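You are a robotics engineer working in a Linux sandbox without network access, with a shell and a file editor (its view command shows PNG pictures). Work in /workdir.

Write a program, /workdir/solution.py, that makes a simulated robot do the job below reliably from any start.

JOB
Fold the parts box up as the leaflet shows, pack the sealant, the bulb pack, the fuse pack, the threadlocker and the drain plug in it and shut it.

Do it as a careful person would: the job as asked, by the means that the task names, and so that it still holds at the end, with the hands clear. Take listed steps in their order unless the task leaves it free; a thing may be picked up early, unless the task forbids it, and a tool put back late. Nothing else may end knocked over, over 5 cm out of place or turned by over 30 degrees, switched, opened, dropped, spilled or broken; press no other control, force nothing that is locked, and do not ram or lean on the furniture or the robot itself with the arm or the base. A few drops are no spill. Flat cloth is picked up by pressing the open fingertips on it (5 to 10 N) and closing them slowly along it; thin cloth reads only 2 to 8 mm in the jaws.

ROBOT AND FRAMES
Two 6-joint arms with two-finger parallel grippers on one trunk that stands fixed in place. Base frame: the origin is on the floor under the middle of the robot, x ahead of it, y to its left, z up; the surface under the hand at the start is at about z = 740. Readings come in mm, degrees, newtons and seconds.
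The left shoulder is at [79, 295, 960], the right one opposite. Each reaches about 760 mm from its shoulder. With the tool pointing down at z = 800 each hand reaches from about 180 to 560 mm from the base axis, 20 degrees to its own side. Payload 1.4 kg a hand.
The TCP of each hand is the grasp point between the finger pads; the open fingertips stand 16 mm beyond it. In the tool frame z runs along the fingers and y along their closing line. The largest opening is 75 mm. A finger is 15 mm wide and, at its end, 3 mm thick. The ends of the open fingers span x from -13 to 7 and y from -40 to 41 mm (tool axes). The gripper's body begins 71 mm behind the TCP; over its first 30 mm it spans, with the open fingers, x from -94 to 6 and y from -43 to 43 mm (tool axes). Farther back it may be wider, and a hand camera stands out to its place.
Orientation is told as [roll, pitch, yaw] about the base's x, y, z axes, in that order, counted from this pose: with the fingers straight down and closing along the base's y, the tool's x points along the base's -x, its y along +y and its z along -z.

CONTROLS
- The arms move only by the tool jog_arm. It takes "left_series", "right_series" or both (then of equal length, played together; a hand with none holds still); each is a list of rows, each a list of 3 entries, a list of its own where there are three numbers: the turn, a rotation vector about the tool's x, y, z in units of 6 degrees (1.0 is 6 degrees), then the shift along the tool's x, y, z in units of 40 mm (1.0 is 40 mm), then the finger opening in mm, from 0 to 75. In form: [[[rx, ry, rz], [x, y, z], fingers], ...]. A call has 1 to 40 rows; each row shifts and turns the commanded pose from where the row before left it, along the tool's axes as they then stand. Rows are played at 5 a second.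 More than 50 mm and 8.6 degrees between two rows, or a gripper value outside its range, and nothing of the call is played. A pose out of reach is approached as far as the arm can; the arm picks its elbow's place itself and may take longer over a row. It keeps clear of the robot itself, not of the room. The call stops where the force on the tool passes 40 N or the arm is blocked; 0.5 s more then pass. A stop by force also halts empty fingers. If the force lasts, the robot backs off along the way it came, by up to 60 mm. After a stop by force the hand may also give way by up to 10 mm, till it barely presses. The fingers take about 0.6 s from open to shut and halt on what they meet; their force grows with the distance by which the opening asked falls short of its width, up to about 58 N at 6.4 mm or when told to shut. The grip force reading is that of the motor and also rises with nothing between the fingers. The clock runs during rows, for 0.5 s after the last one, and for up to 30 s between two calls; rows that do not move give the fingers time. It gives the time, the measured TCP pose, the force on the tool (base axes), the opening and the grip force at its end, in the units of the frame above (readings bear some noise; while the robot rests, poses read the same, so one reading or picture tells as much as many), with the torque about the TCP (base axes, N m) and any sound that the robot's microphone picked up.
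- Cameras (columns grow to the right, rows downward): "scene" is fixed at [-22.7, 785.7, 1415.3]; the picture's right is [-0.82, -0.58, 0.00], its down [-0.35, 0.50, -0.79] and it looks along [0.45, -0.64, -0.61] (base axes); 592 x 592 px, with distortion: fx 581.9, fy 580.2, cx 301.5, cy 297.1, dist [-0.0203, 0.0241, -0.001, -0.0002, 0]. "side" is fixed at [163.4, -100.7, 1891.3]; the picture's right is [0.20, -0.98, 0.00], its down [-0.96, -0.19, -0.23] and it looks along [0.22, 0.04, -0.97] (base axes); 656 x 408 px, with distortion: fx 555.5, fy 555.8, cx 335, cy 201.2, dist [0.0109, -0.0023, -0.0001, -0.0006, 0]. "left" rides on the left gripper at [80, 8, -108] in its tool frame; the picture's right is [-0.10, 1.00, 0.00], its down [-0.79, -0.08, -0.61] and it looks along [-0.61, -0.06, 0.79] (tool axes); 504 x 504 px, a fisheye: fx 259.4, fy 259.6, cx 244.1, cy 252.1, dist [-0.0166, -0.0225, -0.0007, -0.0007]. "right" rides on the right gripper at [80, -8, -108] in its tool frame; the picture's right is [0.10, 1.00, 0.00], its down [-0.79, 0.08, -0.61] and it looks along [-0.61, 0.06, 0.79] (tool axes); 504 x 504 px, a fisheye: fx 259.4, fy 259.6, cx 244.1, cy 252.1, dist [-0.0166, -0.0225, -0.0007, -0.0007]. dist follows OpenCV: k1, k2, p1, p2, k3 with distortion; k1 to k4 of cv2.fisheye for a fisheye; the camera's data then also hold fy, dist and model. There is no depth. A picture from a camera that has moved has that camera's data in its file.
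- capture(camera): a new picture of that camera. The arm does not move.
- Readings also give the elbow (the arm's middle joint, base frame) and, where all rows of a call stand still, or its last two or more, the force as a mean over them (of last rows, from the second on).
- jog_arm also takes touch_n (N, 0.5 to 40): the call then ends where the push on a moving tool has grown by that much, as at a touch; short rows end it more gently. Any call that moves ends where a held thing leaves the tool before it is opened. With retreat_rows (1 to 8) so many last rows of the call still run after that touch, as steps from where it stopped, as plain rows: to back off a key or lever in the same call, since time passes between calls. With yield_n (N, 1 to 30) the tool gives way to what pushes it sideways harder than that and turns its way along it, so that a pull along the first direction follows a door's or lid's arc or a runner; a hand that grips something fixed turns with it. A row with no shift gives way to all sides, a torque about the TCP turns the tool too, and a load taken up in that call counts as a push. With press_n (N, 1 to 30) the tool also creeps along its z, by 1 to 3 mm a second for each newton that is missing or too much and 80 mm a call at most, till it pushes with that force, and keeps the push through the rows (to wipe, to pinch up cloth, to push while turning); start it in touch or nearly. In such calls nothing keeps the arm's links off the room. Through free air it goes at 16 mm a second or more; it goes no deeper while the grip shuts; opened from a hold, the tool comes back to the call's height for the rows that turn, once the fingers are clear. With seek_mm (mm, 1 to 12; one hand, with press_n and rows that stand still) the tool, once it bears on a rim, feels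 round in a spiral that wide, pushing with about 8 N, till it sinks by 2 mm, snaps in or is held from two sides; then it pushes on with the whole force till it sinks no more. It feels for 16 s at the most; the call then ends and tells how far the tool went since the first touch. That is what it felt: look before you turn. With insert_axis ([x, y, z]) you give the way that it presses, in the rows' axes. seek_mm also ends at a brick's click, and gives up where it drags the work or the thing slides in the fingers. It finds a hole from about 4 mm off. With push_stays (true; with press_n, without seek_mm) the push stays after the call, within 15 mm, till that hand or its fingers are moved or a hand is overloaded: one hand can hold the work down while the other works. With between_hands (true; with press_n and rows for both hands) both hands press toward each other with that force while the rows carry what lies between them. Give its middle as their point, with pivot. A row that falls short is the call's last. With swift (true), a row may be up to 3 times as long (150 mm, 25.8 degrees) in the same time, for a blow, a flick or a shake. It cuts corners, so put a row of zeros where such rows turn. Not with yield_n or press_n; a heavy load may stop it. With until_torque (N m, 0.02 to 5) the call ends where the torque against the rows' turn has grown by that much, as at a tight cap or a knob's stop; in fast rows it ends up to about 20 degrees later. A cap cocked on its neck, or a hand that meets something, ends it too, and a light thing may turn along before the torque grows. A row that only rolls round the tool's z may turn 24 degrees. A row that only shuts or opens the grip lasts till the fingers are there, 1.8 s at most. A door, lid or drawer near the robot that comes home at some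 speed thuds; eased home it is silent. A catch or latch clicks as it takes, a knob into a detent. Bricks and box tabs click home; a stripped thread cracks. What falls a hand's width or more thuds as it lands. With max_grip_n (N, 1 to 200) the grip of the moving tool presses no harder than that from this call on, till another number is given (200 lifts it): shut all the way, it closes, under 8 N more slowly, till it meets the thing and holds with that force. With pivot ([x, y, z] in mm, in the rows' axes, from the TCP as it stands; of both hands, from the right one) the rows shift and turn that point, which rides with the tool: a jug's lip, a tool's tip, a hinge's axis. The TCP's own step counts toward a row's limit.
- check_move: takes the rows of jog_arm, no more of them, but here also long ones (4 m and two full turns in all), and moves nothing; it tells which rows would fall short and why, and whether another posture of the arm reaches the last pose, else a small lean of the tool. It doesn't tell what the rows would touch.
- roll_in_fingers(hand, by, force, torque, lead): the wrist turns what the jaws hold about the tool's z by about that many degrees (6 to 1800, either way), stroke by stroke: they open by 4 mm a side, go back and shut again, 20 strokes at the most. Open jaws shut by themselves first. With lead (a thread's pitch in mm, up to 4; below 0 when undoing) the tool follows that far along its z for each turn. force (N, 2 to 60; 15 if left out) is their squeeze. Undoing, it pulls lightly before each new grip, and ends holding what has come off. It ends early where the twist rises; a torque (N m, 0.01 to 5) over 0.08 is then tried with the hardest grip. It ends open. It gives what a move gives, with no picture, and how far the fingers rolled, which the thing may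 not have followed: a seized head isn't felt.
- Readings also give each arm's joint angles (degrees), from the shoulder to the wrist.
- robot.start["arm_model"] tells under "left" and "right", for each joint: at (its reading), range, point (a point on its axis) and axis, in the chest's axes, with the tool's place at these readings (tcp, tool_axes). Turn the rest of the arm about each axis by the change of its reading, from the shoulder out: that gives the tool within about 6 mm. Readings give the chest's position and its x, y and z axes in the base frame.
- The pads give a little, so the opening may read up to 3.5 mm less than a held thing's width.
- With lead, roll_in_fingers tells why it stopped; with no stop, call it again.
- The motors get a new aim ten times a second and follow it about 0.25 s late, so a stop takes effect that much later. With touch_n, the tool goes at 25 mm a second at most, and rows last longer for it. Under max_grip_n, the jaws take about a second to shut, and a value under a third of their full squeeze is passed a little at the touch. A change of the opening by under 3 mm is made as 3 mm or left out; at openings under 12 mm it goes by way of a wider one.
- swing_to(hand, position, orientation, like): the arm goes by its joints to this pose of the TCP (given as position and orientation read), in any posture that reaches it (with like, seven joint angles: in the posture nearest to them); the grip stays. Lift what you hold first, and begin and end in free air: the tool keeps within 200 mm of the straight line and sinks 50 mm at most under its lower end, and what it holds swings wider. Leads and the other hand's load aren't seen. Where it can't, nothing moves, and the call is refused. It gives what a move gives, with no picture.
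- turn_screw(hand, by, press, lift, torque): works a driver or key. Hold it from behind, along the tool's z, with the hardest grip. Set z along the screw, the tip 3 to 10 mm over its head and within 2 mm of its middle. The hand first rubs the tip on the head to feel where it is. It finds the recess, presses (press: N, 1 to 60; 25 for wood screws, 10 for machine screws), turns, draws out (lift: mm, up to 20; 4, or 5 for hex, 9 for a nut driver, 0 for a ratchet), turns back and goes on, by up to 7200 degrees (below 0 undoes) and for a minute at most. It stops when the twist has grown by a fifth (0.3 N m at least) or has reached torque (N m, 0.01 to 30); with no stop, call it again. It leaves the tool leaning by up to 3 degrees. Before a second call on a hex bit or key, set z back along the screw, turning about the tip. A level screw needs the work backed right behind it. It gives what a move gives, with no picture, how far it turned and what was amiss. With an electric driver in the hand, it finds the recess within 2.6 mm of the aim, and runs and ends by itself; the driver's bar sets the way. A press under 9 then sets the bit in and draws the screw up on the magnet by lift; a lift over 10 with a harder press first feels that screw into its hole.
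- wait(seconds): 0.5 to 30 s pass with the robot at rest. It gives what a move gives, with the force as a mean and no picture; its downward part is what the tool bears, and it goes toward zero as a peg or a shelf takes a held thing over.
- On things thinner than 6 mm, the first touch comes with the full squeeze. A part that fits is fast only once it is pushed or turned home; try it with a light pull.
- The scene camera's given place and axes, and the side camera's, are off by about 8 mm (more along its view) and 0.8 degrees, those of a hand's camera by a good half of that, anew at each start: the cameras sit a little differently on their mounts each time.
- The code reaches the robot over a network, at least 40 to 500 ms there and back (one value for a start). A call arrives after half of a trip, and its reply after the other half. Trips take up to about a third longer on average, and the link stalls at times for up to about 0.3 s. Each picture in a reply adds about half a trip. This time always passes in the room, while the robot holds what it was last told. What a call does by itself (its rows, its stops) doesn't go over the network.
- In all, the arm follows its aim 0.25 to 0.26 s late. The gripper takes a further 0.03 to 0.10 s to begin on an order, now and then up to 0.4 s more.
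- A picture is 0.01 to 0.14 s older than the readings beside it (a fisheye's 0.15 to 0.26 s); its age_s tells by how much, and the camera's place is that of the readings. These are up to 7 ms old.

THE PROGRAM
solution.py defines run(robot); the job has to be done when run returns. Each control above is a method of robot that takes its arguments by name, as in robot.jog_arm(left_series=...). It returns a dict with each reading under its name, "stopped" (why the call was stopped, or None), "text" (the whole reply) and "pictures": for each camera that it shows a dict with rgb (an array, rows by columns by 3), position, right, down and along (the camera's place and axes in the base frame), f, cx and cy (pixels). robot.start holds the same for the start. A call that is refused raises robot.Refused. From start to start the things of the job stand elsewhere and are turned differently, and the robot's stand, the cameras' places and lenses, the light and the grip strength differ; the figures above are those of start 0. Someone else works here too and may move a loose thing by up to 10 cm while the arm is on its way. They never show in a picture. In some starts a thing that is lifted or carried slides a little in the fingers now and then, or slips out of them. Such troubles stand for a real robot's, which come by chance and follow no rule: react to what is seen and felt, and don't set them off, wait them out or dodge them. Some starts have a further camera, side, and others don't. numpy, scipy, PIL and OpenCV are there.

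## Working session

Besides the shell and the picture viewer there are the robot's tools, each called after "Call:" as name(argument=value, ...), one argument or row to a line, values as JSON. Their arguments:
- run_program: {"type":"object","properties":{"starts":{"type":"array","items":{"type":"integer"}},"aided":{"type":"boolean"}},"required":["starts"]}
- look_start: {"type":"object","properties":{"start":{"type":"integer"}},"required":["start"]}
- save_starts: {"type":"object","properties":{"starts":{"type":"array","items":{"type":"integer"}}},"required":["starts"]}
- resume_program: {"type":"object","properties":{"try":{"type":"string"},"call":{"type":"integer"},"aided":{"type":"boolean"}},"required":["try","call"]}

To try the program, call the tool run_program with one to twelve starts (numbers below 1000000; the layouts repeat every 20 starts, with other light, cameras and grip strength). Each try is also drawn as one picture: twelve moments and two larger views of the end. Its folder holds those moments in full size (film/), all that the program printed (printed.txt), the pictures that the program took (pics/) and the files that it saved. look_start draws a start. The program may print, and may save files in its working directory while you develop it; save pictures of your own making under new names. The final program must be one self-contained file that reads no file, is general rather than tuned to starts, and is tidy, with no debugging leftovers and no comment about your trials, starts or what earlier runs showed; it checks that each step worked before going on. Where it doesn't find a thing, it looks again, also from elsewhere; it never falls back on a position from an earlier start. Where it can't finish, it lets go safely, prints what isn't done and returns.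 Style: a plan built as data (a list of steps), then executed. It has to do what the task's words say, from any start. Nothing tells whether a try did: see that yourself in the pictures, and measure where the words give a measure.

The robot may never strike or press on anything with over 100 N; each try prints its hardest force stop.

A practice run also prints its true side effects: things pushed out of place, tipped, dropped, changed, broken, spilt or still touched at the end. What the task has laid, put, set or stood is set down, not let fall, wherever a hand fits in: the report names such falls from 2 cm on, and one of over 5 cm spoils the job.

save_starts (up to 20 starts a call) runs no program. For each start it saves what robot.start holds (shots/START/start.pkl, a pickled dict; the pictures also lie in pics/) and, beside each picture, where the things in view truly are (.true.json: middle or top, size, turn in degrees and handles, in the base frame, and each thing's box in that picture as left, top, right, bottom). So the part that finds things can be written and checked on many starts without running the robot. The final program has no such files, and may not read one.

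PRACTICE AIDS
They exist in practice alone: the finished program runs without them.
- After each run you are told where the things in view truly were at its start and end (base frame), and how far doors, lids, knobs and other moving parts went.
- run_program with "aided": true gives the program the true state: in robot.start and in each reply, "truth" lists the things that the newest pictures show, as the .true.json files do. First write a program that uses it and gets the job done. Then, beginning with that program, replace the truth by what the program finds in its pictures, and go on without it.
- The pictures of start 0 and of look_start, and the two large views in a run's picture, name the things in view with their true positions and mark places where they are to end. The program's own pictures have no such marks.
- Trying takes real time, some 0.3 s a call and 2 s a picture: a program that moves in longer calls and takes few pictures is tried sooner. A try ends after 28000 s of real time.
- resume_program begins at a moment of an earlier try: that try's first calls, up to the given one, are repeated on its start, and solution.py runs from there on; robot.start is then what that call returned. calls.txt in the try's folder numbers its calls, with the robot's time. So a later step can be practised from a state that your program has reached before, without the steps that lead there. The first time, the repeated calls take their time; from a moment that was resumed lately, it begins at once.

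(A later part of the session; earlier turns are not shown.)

```bash
cd /workdir/dev && python notable.py 076 8 | cut -c1-420
```

```text
== 076_start10
[8] @147 t421 lift the near side [375, -27] -1
  FAILED
[8] @158 t452 lift the near side [381, -27] -2
  FAILED
[16] @276 t786 roll the inner wall in [382, -27] -1
   STOP 302 hook_tabs:1542 stopped in row 1 (right hand): the force on the tool passed its limit at 40 N (the readings are from after the stop); the commanded pose is now
  ! While trying to roll the inner wall in: a move was cut short: stopped in row 1 (right hand): the force on the tool passed its limit at 40 N (the readings are from aft
[17] @307 t839 press the tabs home [378, -32] -1
   SOUND 317 click, click
[18] @319 t865 fold up the near wing [381, -31] -1
  FAILED
   IW24(23) FS20(18) FWi21(18) flap19(18) FS97(95) NWi22(17) NS2(0) NS3(0) NS8(6) NS10(6) NS25(22) NS96(95) FBE87(87) NBE87(86) FFE87(87) NFE86(86) FW49(51) IW27(26) FW51(51) IW29(29) FW90(90) IW180(179) FW90(90) IW180(179) NWi68(67) NWi68(67) NWi99(98) FWi99(99) flap60(62) lid89(89) lid91(92)
== 076_start17
[2] @133 t313 lift the inner wall [338, -36] 0
  ! While trying to lift the inner wall: a move was cut short: row 6 (row 6: the arm would meet the robot's body; short by 22.0 mm and 3.0 degrees).
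  FAILED
[2] @145 t341 lift the inner wall [339, -34] 0
  ! While trying to lift the inner wall: a move was cut short: row 6 (row 6: the arm would meet the robot's body; short by 17.0 mm and 3.0 degrees).
  FAILED
[2] @157 t362 lift the inner wall [339, -35] 0
  ! While trying to lift the inner wall: a move was cut short: row 6 (row 6: the arm would meet the robot's body; short by 20.0 mm and 3.0 degrees).
  FAILED
[2] @169 t382 lift the inner wall [339, -35] 0
  ! While trying to lift the inner wall: a move was cut short: row 5 (row 5: the arm would meet the robot's body; short by 4.0 mm and 1.0 degrees).
  FAILED
   IW-0(0) IW1(0) IW-0(0) IW1(0) IW0(0) IW2(0) IW0(0) IW2(0)
== 076_start18
[8] @150 t385 lift the near side [388, 32] 1
  FAILED
[10] @194 t485 turn in the far back ear [395, 32] 0
  ! While trying to turn in the far back ear: the right arm does not reach [474.  -3. 792.].
  FAILED
[10] @211 t520 turn in the far back ear [398, 34] 0
  ! While trying to turn in the far back ear: the right arm does not reach [480.  -4. 791.].
  FAILED
[10] @227 t549 turn in the far back ear [397, 34] 0
  ! While trying to turn in the far back ear: the right arm does not reach [480.  -3. 791.].
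  FAILED
[10] @243 t578 turn in the far back ear [398, 34] 0
  ! While trying to turn in the far back ear: the right arm does not reach [480.  -4. 791.].
   IW26(24) FS18(17) FWi21(18) flap18(18) FS96(95) NWi22(18) NS11(6) NS9(6) NS25(21) NS96(95) FBE5(4) FBE2(4) FBE5(4) FBE4(4) FBE5(4) FBE4(4) FBE5(4)
== 076_start5
[17] @300 t744 press the tabs home [382, -28] 1
   SOUND 304 click, click
[25] @492 t1126 pack the drain plug [384, -29] 0
  ! While trying to pack the drain plug: the fingers do not get down beside the drain plug.
  FAILED
[28] @541 t1230 tuck the lid in [382, -24] 0
  FAILED
[28] @578 t1296 tuck the lid in [387, -29] 0
  ! While trying to tuck the lid in: the flap does not go in behind the front wall.
[29] @614 t1352 press the lid home [386, -32] 0
  #617 NO 75/0.58 e [4, -1]
  #619 NO 24/0.14 e [-2, -57]
  #621 NO 11/0.05 e [-4, -59]
   IW24(23) FS19(17) FWi20(18) flap20(20) FS97(95) NWi22(19) NS22(18) NS96(95) FBE83(86) NBE86(86) FFE87(86) NFE87(87) FW39(48) IW42(26) FW50(50) IW29(31) FW90(90) IW180(179) FW90(90) IW180(179) NWi97(97) FWi98(98) flap63(65) lid55(77) flap70(88) lid75(77) lid89(57) BW63(45) lid28(56) BW52(48) lid39(46) lid89(88) lid91(92)
== 076_start7
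[0] @0 t0 look round
  ! While trying to look round: the flat parts box is not to be seen.
  FAILED
[0] @64 t183 look round
  ! While trying to look round: the flat parts box is not to be seen.
  FAILED
[0] @126 t364 look round
  ! While trying to look round: the flat parts box is not to be seen.
  FAILED
[0] @188 t543 look round
  ! While trying to look round: the flat parts box is not to be seen.
  FAILED
   
== 076_start9
[1] @42 t100 make room and bring the blank near [295, -103] 
  ! While trying to make room and bring the blank near: a move was cut short: row 2 (row 2: the arm would meet the robot's body; short by 7.0 mm and 1.0 degrees).
  FAILED
[1] @69 t172 make room and bring the blank near [295, -103] 
  ! While trying to make room and bring the blank near: a move was cut short: row 21 (row 21: the arm would meet the robot's body; short by 2.0 mm and 3.0 degrees).
  FAILED
[1] @73 t183 make room and bring the blank near [295, -103] 
  ! While trying to make room and bring the blank near: a move was cut short: row 1 (row 1: the arm would meet the robot's body; short by 7.0 mm and 5.0 degrees).
  FAILED
[1] @77 t189 make room and bring the blank near [295, -103] 
  ! While trying to make room and bring the blank near: a move was cut short: row 1 (row 1: the arm would meet the robot's body; short by 7.0 mm and 5.0 degrees).
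  FAILED
   
```

```bash
cd /workdir && ls src dev && wc -l src/*.py && ls runs | tail -12 && cat solution.py
```

```text
dev:
__pycache__
an1.py
an2.py
an3.py
an4.py
an5.py
an6.py
an7.py
an8.py
bot.py
cal1.py
cal2.py
cal3.py
cal4.py
cal5.py
cal6.py
cal7.py
cal_0.pk
cal_0.pkl
cal_1.pk
cal_1.pkl
cal_10.pk
cal_10.pkl
cal_14.pk
cal_14.pkl
cal_16.pk
cal_16.pkl
cal_17.pk
cal_17.pkl
cal_18.pk
cal_18.pkl
cal_2.pk
cal_2.pkl
cal_3.pk
cal_3.pkl
cal_4.pk
cal_4.pkl
cal_5.pk
cal_5.pkl
cal_9.pk
cal_9.pkl
close1.py
col.py
cr.py
cracks.py
cv1.py
design.py
dj.py
dry.py
dry2.py
dry3.py
dry4.py
e_tmp.py
ed.py
ex1.py
ex2.py
f1.py
feas.py
fit1.pkl
flip.py
flip2.py
flip3.py
fr1.py
full1.py
gr1.py
inbox.py
it1.py
it2.py
it3.py
jumps.py
kin.py
lay.py
leaf.py
lg.py
lib.py
mk.py
mos.py
notable.py
p6_old.py
placed.py
proto.py
re1.py
show.py
sl1.py
st1.py
st2.py
stand_0.pk
stand_1.pk
stand_10.pk
stand_14.pk
stand_16.pk
stand_17.pk
stand_18.pk
stand_2.pk
stand_3.pk
stand_4.pk
stand_5.pk
stand_9.pk
step.py
survey_run.py
t1.py
te1.py
tr.py
vt.py

src:
p1_geometry.py
p2_box.py
p3_vision.py
p45_calib.py
p4_motion.py
p5_bench.py
p6_fold.py
p7_pack.py
p8_plan.py
   212 src/p1_geometry.py
   113 src/p2_box.py
   440 src/p3_vision.py
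    52 src/p45_calib.py
   177 src/p4_motion.py
   227 src/p5_bench.py
   425 src/p6_fold.py
   260 src/p7_pack.py
   195 src/p8_plan.py
  2101 total
075_start10
075_start15
075_start18
075_start3
075_start5
075_start7
076_start10
076_start17
076_start18
076_start5
076_start7
076_start9
import sys; sys.path.insert(0,'/workdir/dev')
from dj import *
def run(robot): dev_run(robot)
```

```bash
cd /workdir && cat src/p8_plan.py
```

```text
# ---------------------------------------------------------------- the plan

# How the idle hand holds the box: what takes hold, what lets go, and the arguments of the former.
Hold = namedtuple("Hold", "take free how")
GRIPPING_FRONT = Hold(Folder.grip_front, Folder.ungrip_front, ())
PRESSING_FRONT = Hold(Folder.press_front, Folder.free_front, ())
ON_FLOOR, ON_FRONT_WALL, ON_LID, BESIDE_WINGS, BESIDE_FLAP = (
    Hold(Folder.press_card, Folder.raise_hand, spot) for spot in ((0, 60), (-15, -124, 45), (0, 235), (0, 135, 30), (0, 158, 38)))

# A step of folding: `states` are those that the box may be in after it, `least` has the angles that its creases
# must then have kept, `station` names where the box is to lie, and `needs` an earlier step that it builds on.
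Fold = namedtuple("Fold", "title action hand how hold states least station needs", defaults=(None, None))
Chore = namedtuple("Chore", "title action how needs", defaults=((), None))


def crack(hand, name, **how):
    return Fold(f"lift the {name}", Folder.break_crease, hand, dict(how, name=name), None,
                [{name: (-2, 50)}], {name: 14}, "near" if "near" in name else "far")


def side(end, **how):
    name, ears = f"{end} side", [f"{end} front ear", f"{end} back ear"]
    how = dict(name=name, along=-55, yaw=90, pitch=38, peak=156, press=19, dwell=15, **how)
    states = [{name: (35, 125)} | dict.fromkeys(ears, (-70, 10)), {name: (0, 35)} | dict.fromkeys(ears, 0)]
    return Fold(f"fold up the {name}", Folder.fold_over, "front", how, ON_FLOOR, states, {name: 90}, end, f"lift the {name}")


def ear(hand, end, hold, peak, pitch=0):
    name = f"{end} {hand} ear"
    return Fold(f"turn in the {name}", Folder.fold_ear, hand, dict(side=end, end=hand, peak=peak, dwell=3, pitch=pitch), hold,
                [{name: (-60, 100)}], {name: 78})


def wing(end, **how):
    name = f"{end} wing"
    how = dict(name=name, along=25, yaw=-90, pitch=38, peak=162, press=15, dwell=1, **how)
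    return Fold(f"fold up the {name}", Folder.fold_over, "back", how, BESIDE_WINGS,
                [{name: (0, 130)}], {name: 90}, end, f"lift the {name}")


RAISED = [{"front wall": (0, 80), "inner wall": (0, 60)}]
ROLLED = [LOCKED, {"front wall": (35, 75), "inner wall": (50, 140)}]
SHUT = [{"back wall": 88, "lid": (68, 98), "flap": 88}, {"back wall": (30, 85), "lid": (0, 70), "flap": 70}]
PLAN = [
    Chore("look round", "look_round"),
    Chore("make room and bring the blank near", "settle"),
    crack("front", "inner wall", along=-20, yaw=0, pitch=15, angle=54),
    crack("front", "far side", along=-60, yaw=90, pitch=15),
    crack("back", "far wing", along=10, yaw=-90),
    crack("back", "flap", along=0, yaw=0),
    side("far"),
    crack("back", "near wing", along=10, yaw=-90, angle=42, inward=0.25),
    crack("front", "near side", along=-60, yaw=90, angle=42, inward=0.27),
    side("near", opening=74, roll=3),
    ear("back", "far", ON_FRONT_WALL, 156, 15),
    ear("back", "near", ON_FRONT_WALL, 156),
    ear("front", "far", ON_LID, 152, 10),
    ear("front", "near", ON_LID, 152),
    Fold("raise the front wall", Folder.raise_front, "front", {}, ON_LID, RAISED, {"front wall": 35}),
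    Fold("break the crease of the wall top", Folder.break_wall_top, "front", {}, ON_LID, RAISED, {"front wall": 35}),
    Fold("roll the inner wall in", Folder.roll_front, "front", {}, ON_LID, ROLLED, {"inner wall": 160}),
    Fold("press the tabs home", Folder.press_tabs, "front", {}, ON_LID, ROLLED, {"inner wall": 160},
         needs="roll the inner wall in"),
    wing("near", opening=66),
    wing("far", look_from=-45),
    Fold("fold up the flap", Folder.fold_over, "back",
         dict(name="flap", along=0, yaw=0, pitch=15, peak=120, press=18, dwell=1, roll=-25, opening=30), BESIDE_FLAP,
         [{"flap": (0, 110)}], {"flap": 55}, "near", "lift the flap"),
    *(Chore(f"pack the {name}", "pack", (name,)) for name in KINDS),
    Fold("lift the lid", Folder.lift_lid, "back", {}, GRIPPING_FRONT, [{"back wall": (0, 45)}], {"back wall": 7}),
    Fold("fold up the back wall", Folder.raise_back, "back", {}, GRIPPING_FRONT,
         [{"back wall": (5, 85), "lid": 10}], {"back wall": 28}),
    Fold("tuck the lid in", Folder.shut_lid, "back", {}, PRESSING_FRONT, SHUT, {"lid": 81}),
    Fold("press the lid home", Folder.press_lid, "back", {}, None, SHUT, {"lid": 89}, needs="tuck the lid in"),
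]
STEPS = {step.title: step for step in PLAN}


class Job:
    """Works through a plan; each step is checked, and tried again if it did not do."""

    def __init__(self, robot):
        self.bench = Bench(robot)
        self.folder = self.packer = None
        self.holder, self.hold = None, None
        self.unmeasured = False                         # the box has been worked on but not seen since

    def look_round(self):
        self.bench.survey()
        self.folder = Folder(self.bench)
        self.packer = Packer(self.bench, self.folder.stations["near"])

    def settle(self):
        """Brings the box to its station."""
        self.let_go()
        self.packer.make_room()
        for _ in range(3):
            if self.folder.astray() > 5:
                self.folder.lead_to_station() if self.bench.box.locked else self.folder.slide_to_station()
        if self.folder.astray() > 15:
            raise Trouble("the box does not come to its place")

    def pack(self, name):
        self.let_go()
        if self.folder.astray() > 30:
            self.settle()
        self.packer.pack(name)

    def let_go(self):
        holder, hold = self.holder, self.hold
        self.holder, self.hold = None, None
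        if hold:
            hold.free(self.folder, holder)

    def fold(self, step):
        arm = self.folder.arms[step.hand]
        idle = self.bench.hands.other(arm)
        if self.unmeasured:
            raise Trouble("it is not known how the box stands")
        self.folder.station = self.folder.stations.get(step.station, self.folder.station)
        shut = self.bench.box.angles["lid"] > 70
        if self.folder.astray() > 30 and not shut or step.station and not self.folder.at_station():
            self.settle()
        if (self.holder, self.hold) != (idle, step.hold):
            self.let_go()
            self.bench.go_to(arm if step.hold else idle, *PARKED)
            if step.hold:
                step.hold.take(self.folder, idle, *step.hold.how)
                self.holder, self.hold = idle, step.hold
        step.action(self.folder, arm, **step.how)

    def recover(self):
        """Frees both hands after something has gone wrong."""
        for arm in sorted(self.bench.arms.values(), key=lambda arm: arm is self.holder):
            try:
                self.let_go() if arm is self.holder else self.bench.back_off(arm)
            except Trouble as trouble:
                print(f"The {arm.name} hand is not free yet: {trouble}.")

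    def attempt(self, step):
        """Tries a step once and tells whether it is done."""
        try:
            self.fold(step) if isinstance(step, Fold) else getattr(self, step.action)(*step.how)
        except Trouble as trouble:
            print(f"While trying to {step.title}: {trouble}.")
            self.recover()
            if isinstance(step, Chore):
                return False
        return isinstance(step, Chore) or self.has_kept(step)

    def holds(self, step):
        return all(self.bench.box.angles[name] >= least for name, least in step.least.items())

    def has_kept(self, step):
        """Measures the creases of a step; if they fall short, once more from above."""
        arm, self.unmeasured = self.folder.arms[step.hand], True
        try:
            for again in (False, True):
                if again:
                    self.bench.look_down_on_box(arm)
                self.bench.measure(arm, step.states)
                self.unmeasured = False
                if self.holds(step):
                    return True
        except Trouble as trouble:
            print(f"After trying to {step.title}: {trouble}.")
        return False

    def achieve(self, step, tries=4):
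        """Tries a step until it is done, making good in between what it builds on."""
        for _ in range(tries):
            if self.attempt(step):
                return True
            if step.needs and not self.holds(STEPS[step.needs]) and not self.achieve(STEPS[step.needs], 2):
                break
        return False

    def work(self, plan):
        """Gives the steps that could not be done."""
        return list(itertools.dropwhile(self.achieve, plan))

    def finish(self):
        self.recover()
        for arm in self.bench.arms.values():
            try:
                self.bench.go_to(arm, *PARKED)
            except Trouble as trouble:
                print(f"The {arm.name} hand stays where it is: {trouble}.")


def run(robot):
    job = Job(robot)
    left = job.work(PLAN)
    job.finish()
    print("Not done: " + "; ".join(step.title for step in left) if left else "The box is folded, packed and shut.")
```

```bash
cd /workdir && cat src/p5_bench.py
```

```text
# ---------------------------------------------------------------- the work place

Block = namedtuple("Block", "low high pose")

# Places to look from, for the left hand: the fingertips' x, y and height, then yaw, pitch and roll.
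PARKED = (330, 330, 200, 0, 0, 0)
LOOKOUT = (290, 330, 215, 0, 22, 0)
TOUR = [(300, 400, 190, 20, 30, 0), (280, 120, 220, 0, 22, 0), (410, 160, 170, 80, -20, -20), (400, 0, 130, 75, 20, -45),
        (410, 40, 130, -25, 15, 35), (370, 80, 120, -45, 30, -45), (360, 190, 120, -60, 30, 25),
        (380, 60, 180, -80, -10, 40), (410, 80, 120, -90, 20, -15)]
SECOND_TOUR = [(340, 480, 200, 45, 25, 0), (420, 400, 190, 10, 25, 0), (400, 260, 220, 0, 15, 0), (360, 130, 220, -30, 15, 0)]
OVER_BOX = [(0, 20, 160, -70, 15, 0), (10, 110, 200, -25, 5, 0), (-20, 220, 170, -50, 20, 0), (-20, 300, 170, -60, 25, 0)]
UNSEEN = [Block(vec(520, -350, 740), vec(900, 350, 860), None), Block(vec(560, -350, 740), vec(900, 350, 1030), None)]


def looking(arm, x, y, height, yaw, pitch, roll):
    return hand_pose((x, y * arm.side, TABLE + height), yaw * arm.side, pitch, roll * arm.side)


def stand_blocks(pose):
    return [Block(vec(-4, -STAND_HALF, 0), vec(160, STAND_HALF, 12), pose),
            Block(vec(0, -STAND_HALF, 0), vec(120, STAND_HALF, STAND_LENGTH), pose @ frame(ry(STAND_LEAN), (8, 0, 0)))]


def thing_block(name, pose):
    kind = KINDS[name]
    half = vec(kind.length / 2 + abs(kind.grip), kind.width / 2, 0)
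    return Block(-half, half + kind.height * Z, pose)


def carried(balls, pose):
    return np.c_[apply(pose, balls[:, :3]), balls[:, 3]]


class Bench:
    """The hands together with what is known of the things round them."""

    def __init__(self, robot):
        self.hands = Hands(robot)
        self.arms = self.hands.arms
        self.box = None
        self.fixtures = UNSEEN                          # blocks to keep off
        self.table_edge = 0.0
        self.things = {}                                # the pose of each, with its origin under the place to grip
        self.random = np.random.default_rng(1)

    # ---- moving

    def gap_to_things(self, balls, but=None):
        return min((gap_to_block(balls, *thing_block(name, pose)) for name, pose in self.things.items() if name != but),
                   default=999)

    def gap_to_fixtures(self, balls):
        return min(gap_to_block(balls, *block) for block in self.fixtures)

    def room(self, arm, q, opening):
        """How much more room than needed the arm has: to the other arm, the chest, the table and the rest."""
        balls = np.vstack([carried(arm.load, arm.pose_at(q)), arm.balls_at(q, opening)])
        hand = balls[:len(arm.load) + HAND_BALL_COUNT + 4]
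        lowest = (hand[:, 2] - hand[:, 3]).min() - TABLE
        return vec(gap_to_balls(balls, self.hands.other(arm).balls()) - 28, arm.room_at_chest(q) - 6,
                   lowest - 25, self.gap_to_fixtures(balls) - 22, self.gap_to_things(hand) - 14 if lowest < 50 else 99,
                   self.box.gap(hand) - 22 if self.box and lowest < 290 else 99)

    def route(self, arm, goal, opening):
        """Joint angles that lead to the goal without touching anything."""
        start = arm.reach(arm.aim)[0]
        need = np.minimum(0, np.minimum(self.room(arm, start, opening), self.room(arm, goal, opening)) - 3)

        def line(a, b):
            return np.linspace(a, b, int(abs(a - b).max() / 3.5) + 2)[1:]

        def moved(q, shift):
            return joints_for(arm.side, shifted(forward(arm.side, q), shift))

        def clear(q, shift=np.zeros(3)):
            q, margin = moved(q, shift)
            return margin > 0.5 and (self.room(arm, q, opening) >= need).all()

        def free(*corners):
            return all(clear(q) for a, b in zip(corners, corners[1:]) for q in self.random.permutation(line(a, b)))

        def drawn_off(q, reach):
            drawn, margin = moved(q, self.random.normal(vec(0, 0.3 * arm.side, 0.7) * reach, 0.4 * reach))
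            return drawn if margin > 1 and free(q, drawn) else q

        straight = [start, *line(start, goal)]
        lifts = [next((lift for lift in range(0, 90, 8) if clear(q, lift * Z)), 0) for q in straight]
        hopping = [moved(q, max(lifts[max(0, k - 1):k + 2]) * Z)[0] for k, q in enumerate(straight)] + [goal]
        if free(start, *hopping):
            return hopping
        for attempt in range(120):
            first, last = (drawn_off(q, 50 + 2 * attempt) for q in (start, goal))
            if free(first, last):
                return np.vstack([line(start, first), line(first, last), line(last, goal)])
        raise Trouble(f"the {arm.name} arm has no free way to {np.round(arm.pose_at(goal)[:3, 3])}")

    def travel(self, arm, way, still=0, step=45):
        """A quick move through free air."""
        opening = arm.opening if way.opening is None else way.opening
        route = [arm.reach(arm.aim)[0], *self.route(arm, arm.joints(way.pose), max(opening, arm.opening, arm.width))]
        ways = [Way(arm.pose_at(q), way.opening) for last, q in zip(route, route[1:]) if norm(q - last) > 0.01]
        self.hands.move({arm: ways or [way]}, step=step, rotation=8, still=still)

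    def move(self, arm, *ways, **options):
        self.hands.move({arm: ways}, **options)

    def go_to(self, arm, *place):
        pose = looking(arm, *place)
        if norm(pose - arm.aim) > 1:
            self.travel(arm, Way(pose, 14), still=2)

    def back_off(self, arm):
        """Takes off any force, lets go, and draws the fingers out along their length."""
        here = arm.pose
        if arm.lean.any():
            self.move(arm, Way(arm.aim))
        self.move(arm, Way(arm.aim, min(75, arm.width + 12) if arm.opening < arm.width else None), still=2, max_grip_n=200)
        arm.load = NO_BALLS
        if self.room(arm, arm.reach(here)[0], arm.width).min() < 0:
            outs = [shifted(here, far * unit(lift * Z - here[:3, 2])) for far in (70, 50, 30, 15) for lift in (0, 1, 9)]
            self.move(arm, *[Way(out) for out in outs if self.leeway(arm, out, arm.opening) > -6][:1], step=12)

    def leeway(self, arm, pose, opening):
        """How far a pose stays within the arm's reach and off chest, fixtures and table (below 0: not enough)."""
        q, margin = arm.reach(pose)
        if margin < 0:
            return 2 * margin - 8
        balls = arm.balls_at(q, opening)
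        lowest = (balls[:, 2] - balls[:, 3])[FINGER_BALL_COUNT:].min() - TABLE
        return min(2 * margin - 8, arm.room_at_chest(q) - 2, self.gap_to_fixtures(balls) - 8, lowest - 10)

    # ---- looking

    def shoot(self, arm):
        picture = self.hands.robot.capture(camera=arm.name)["pictures"][arm.name]
        arm.read = joints_for(arm.side, camera_pose(picture) @ inverse(arm.told_camera))[0]
        return Shot(arm, picture, {each: (each.read, each.width) for each in self.arms.values()})

    def tour(self, places):
        """Each hand in turn takes a picture from each of the places."""
        shots, arms = [], sorted(self.arms.values(), key=lambda arm: -abs(arm.pose[1, 3]))
        for arm in arms:
            self.go_to(arm, *LOOKOUT)
        for arm in arms:
            for place in [*places, LOOKOUT]:
                self.go_to(arm, *place)
                shots.append(self.shoot(arm))
        return shots

    def survey(self):
        """Finds the flat blank, learns from it where the hands truly are, and finds all the rest."""
        shots = []
        for places in (TOUR, SECOND_TOUR):
            shots += self.tour(places)
            box = search_box(Box(frame(None, (0, 0, TABLE))), high_views(shots), range(0, 360, 4))
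            box.pose = box.pose @ np.diag([np.sign(box.pose[0, 0]), 1, 1, 1])
            if len(calibrate(list(self.arms.values()), shots, box)) >= 0.6 * len(shots):
                break
        else:
            raise Trouble("the flat parts box is not to be seen")
        views = list(map(view_of, shots))
        stand = find_stand(views)
        self.box, self.table_edge = box, find_table_edge(views)
        self.fixtures = UNSEEN if stand is None else stand_blocks(stand)
        for name in KINDS:
            if not self.spot(name, high_views(shots), FAR_TABLE):
                shots += self.tour(SECOND_TOUR)
                if not self.spot(name, high_views(shots), FAR_TABLE):
                    raise Trouble(f"the {name} is not to be seen")

    def spot(self, name, views, grid):
        """Looks for a thing in the views and notes its pose. Tells whether it was found."""
        taken = [(pose[:3, 3], KINDS[other].width / 2 + 18) for other, pose in self.things.items() if other != name]
        quality, pose = search_thing(KINDS[name], views, grid, taken)
        if name in self.things:                         # most likely it still lies as it did
            known = self.things[name]
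            staying = fit_thing(KINDS[name], views, apply(known, -KINDS[name].grip * X), heading(known))
            quality, pose = staying if staying[0] > max(0.35, 0.8 * quality) else (quality, pose)
        if quality > 0.35:
            self.things[name] = pose @ frame(None, KINDS[name].grip * X)
        return quality > 0.35

    def sees_box(self, view, states):
        """Corrects the box's place and creases by a view; it is in one of the states, or else as it was."""
        fit = max((fit_creases(self.box, view, state) for state in states or [{}]), key=lambda fit: edge_score(fit.box, view))
        if fit.found < 20 or fit.share < 0.6 or max(fit.doubt.values(), default=0) > 8:
            return False
        yaw = heading(fit.box.pose @ inverse(self.box.pose))
        self.box.pose = frame(rz(yaw) @ self.box.pose[:3, :3], (*fit.box.pose[:2, 3], TABLE))
        self.box.angles = fit.box.angles
        return True

    def look_down_on_box(self, arm, choice=0):
        """Brings the hand to the first, or a later, of the places over the box that are clear."""
        x, y = np.clip(self.box.pose[:2, 3] * (1, arm.side), (330, -40), (410, 150))
        top = placed(self.box.frames(), RIM_PANEL, RIM_POINT)[:, 2].max() - TABLE
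        poses = [looking(arm, x + ahead, y + aside, max(height, top + 40), *lean) for ahead, aside, height, *lean in OVER_BOX]
        poses.sort(key=lambda pose: -min(0, arm.reach(pose)[1] - 2, *self.room(arm, arm.reach(pose)[0], 14)))
        self.travel(arm, Way(poses[choice], 14), still=2)

    def measure(self, arm, states=()):
        """Looks at the box from where the hand is, and from elsewhere if that is not clear."""
        if self.sees_box(view_of(self.shoot(arm)), states):
            return
        views, known = [], self.box.pose
        for choice in (0, 1):
            self.look_down_on_box(arm, choice)
            views.append(view_of(self.shoot(arm)))
            if self.sees_box(views[-1], states):
                return
        self.box.pose = search_box(self.box, views, range(-40, 41, 3)).pose
        if not any(self.sees_box(view, states) for view in views):
            self.box.pose = known
            raise Trouble("the box does not look as it should")

    def approach(self, arm, way_of):
        """Travels to a waypoint that goes by the box's place, and checks that place from there."""
        before = self.box.pose[:3, 3]
        self.travel(arm, way_of(), still=2)
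        self.measure(arm)
        if norm(self.box.pose[:3, 3] - before) > 25:
            raise Trouble("the box has been moved")
        if norm(way_of().pose - arm.aim) > 4:
            self.travel(arm, way_of())
```

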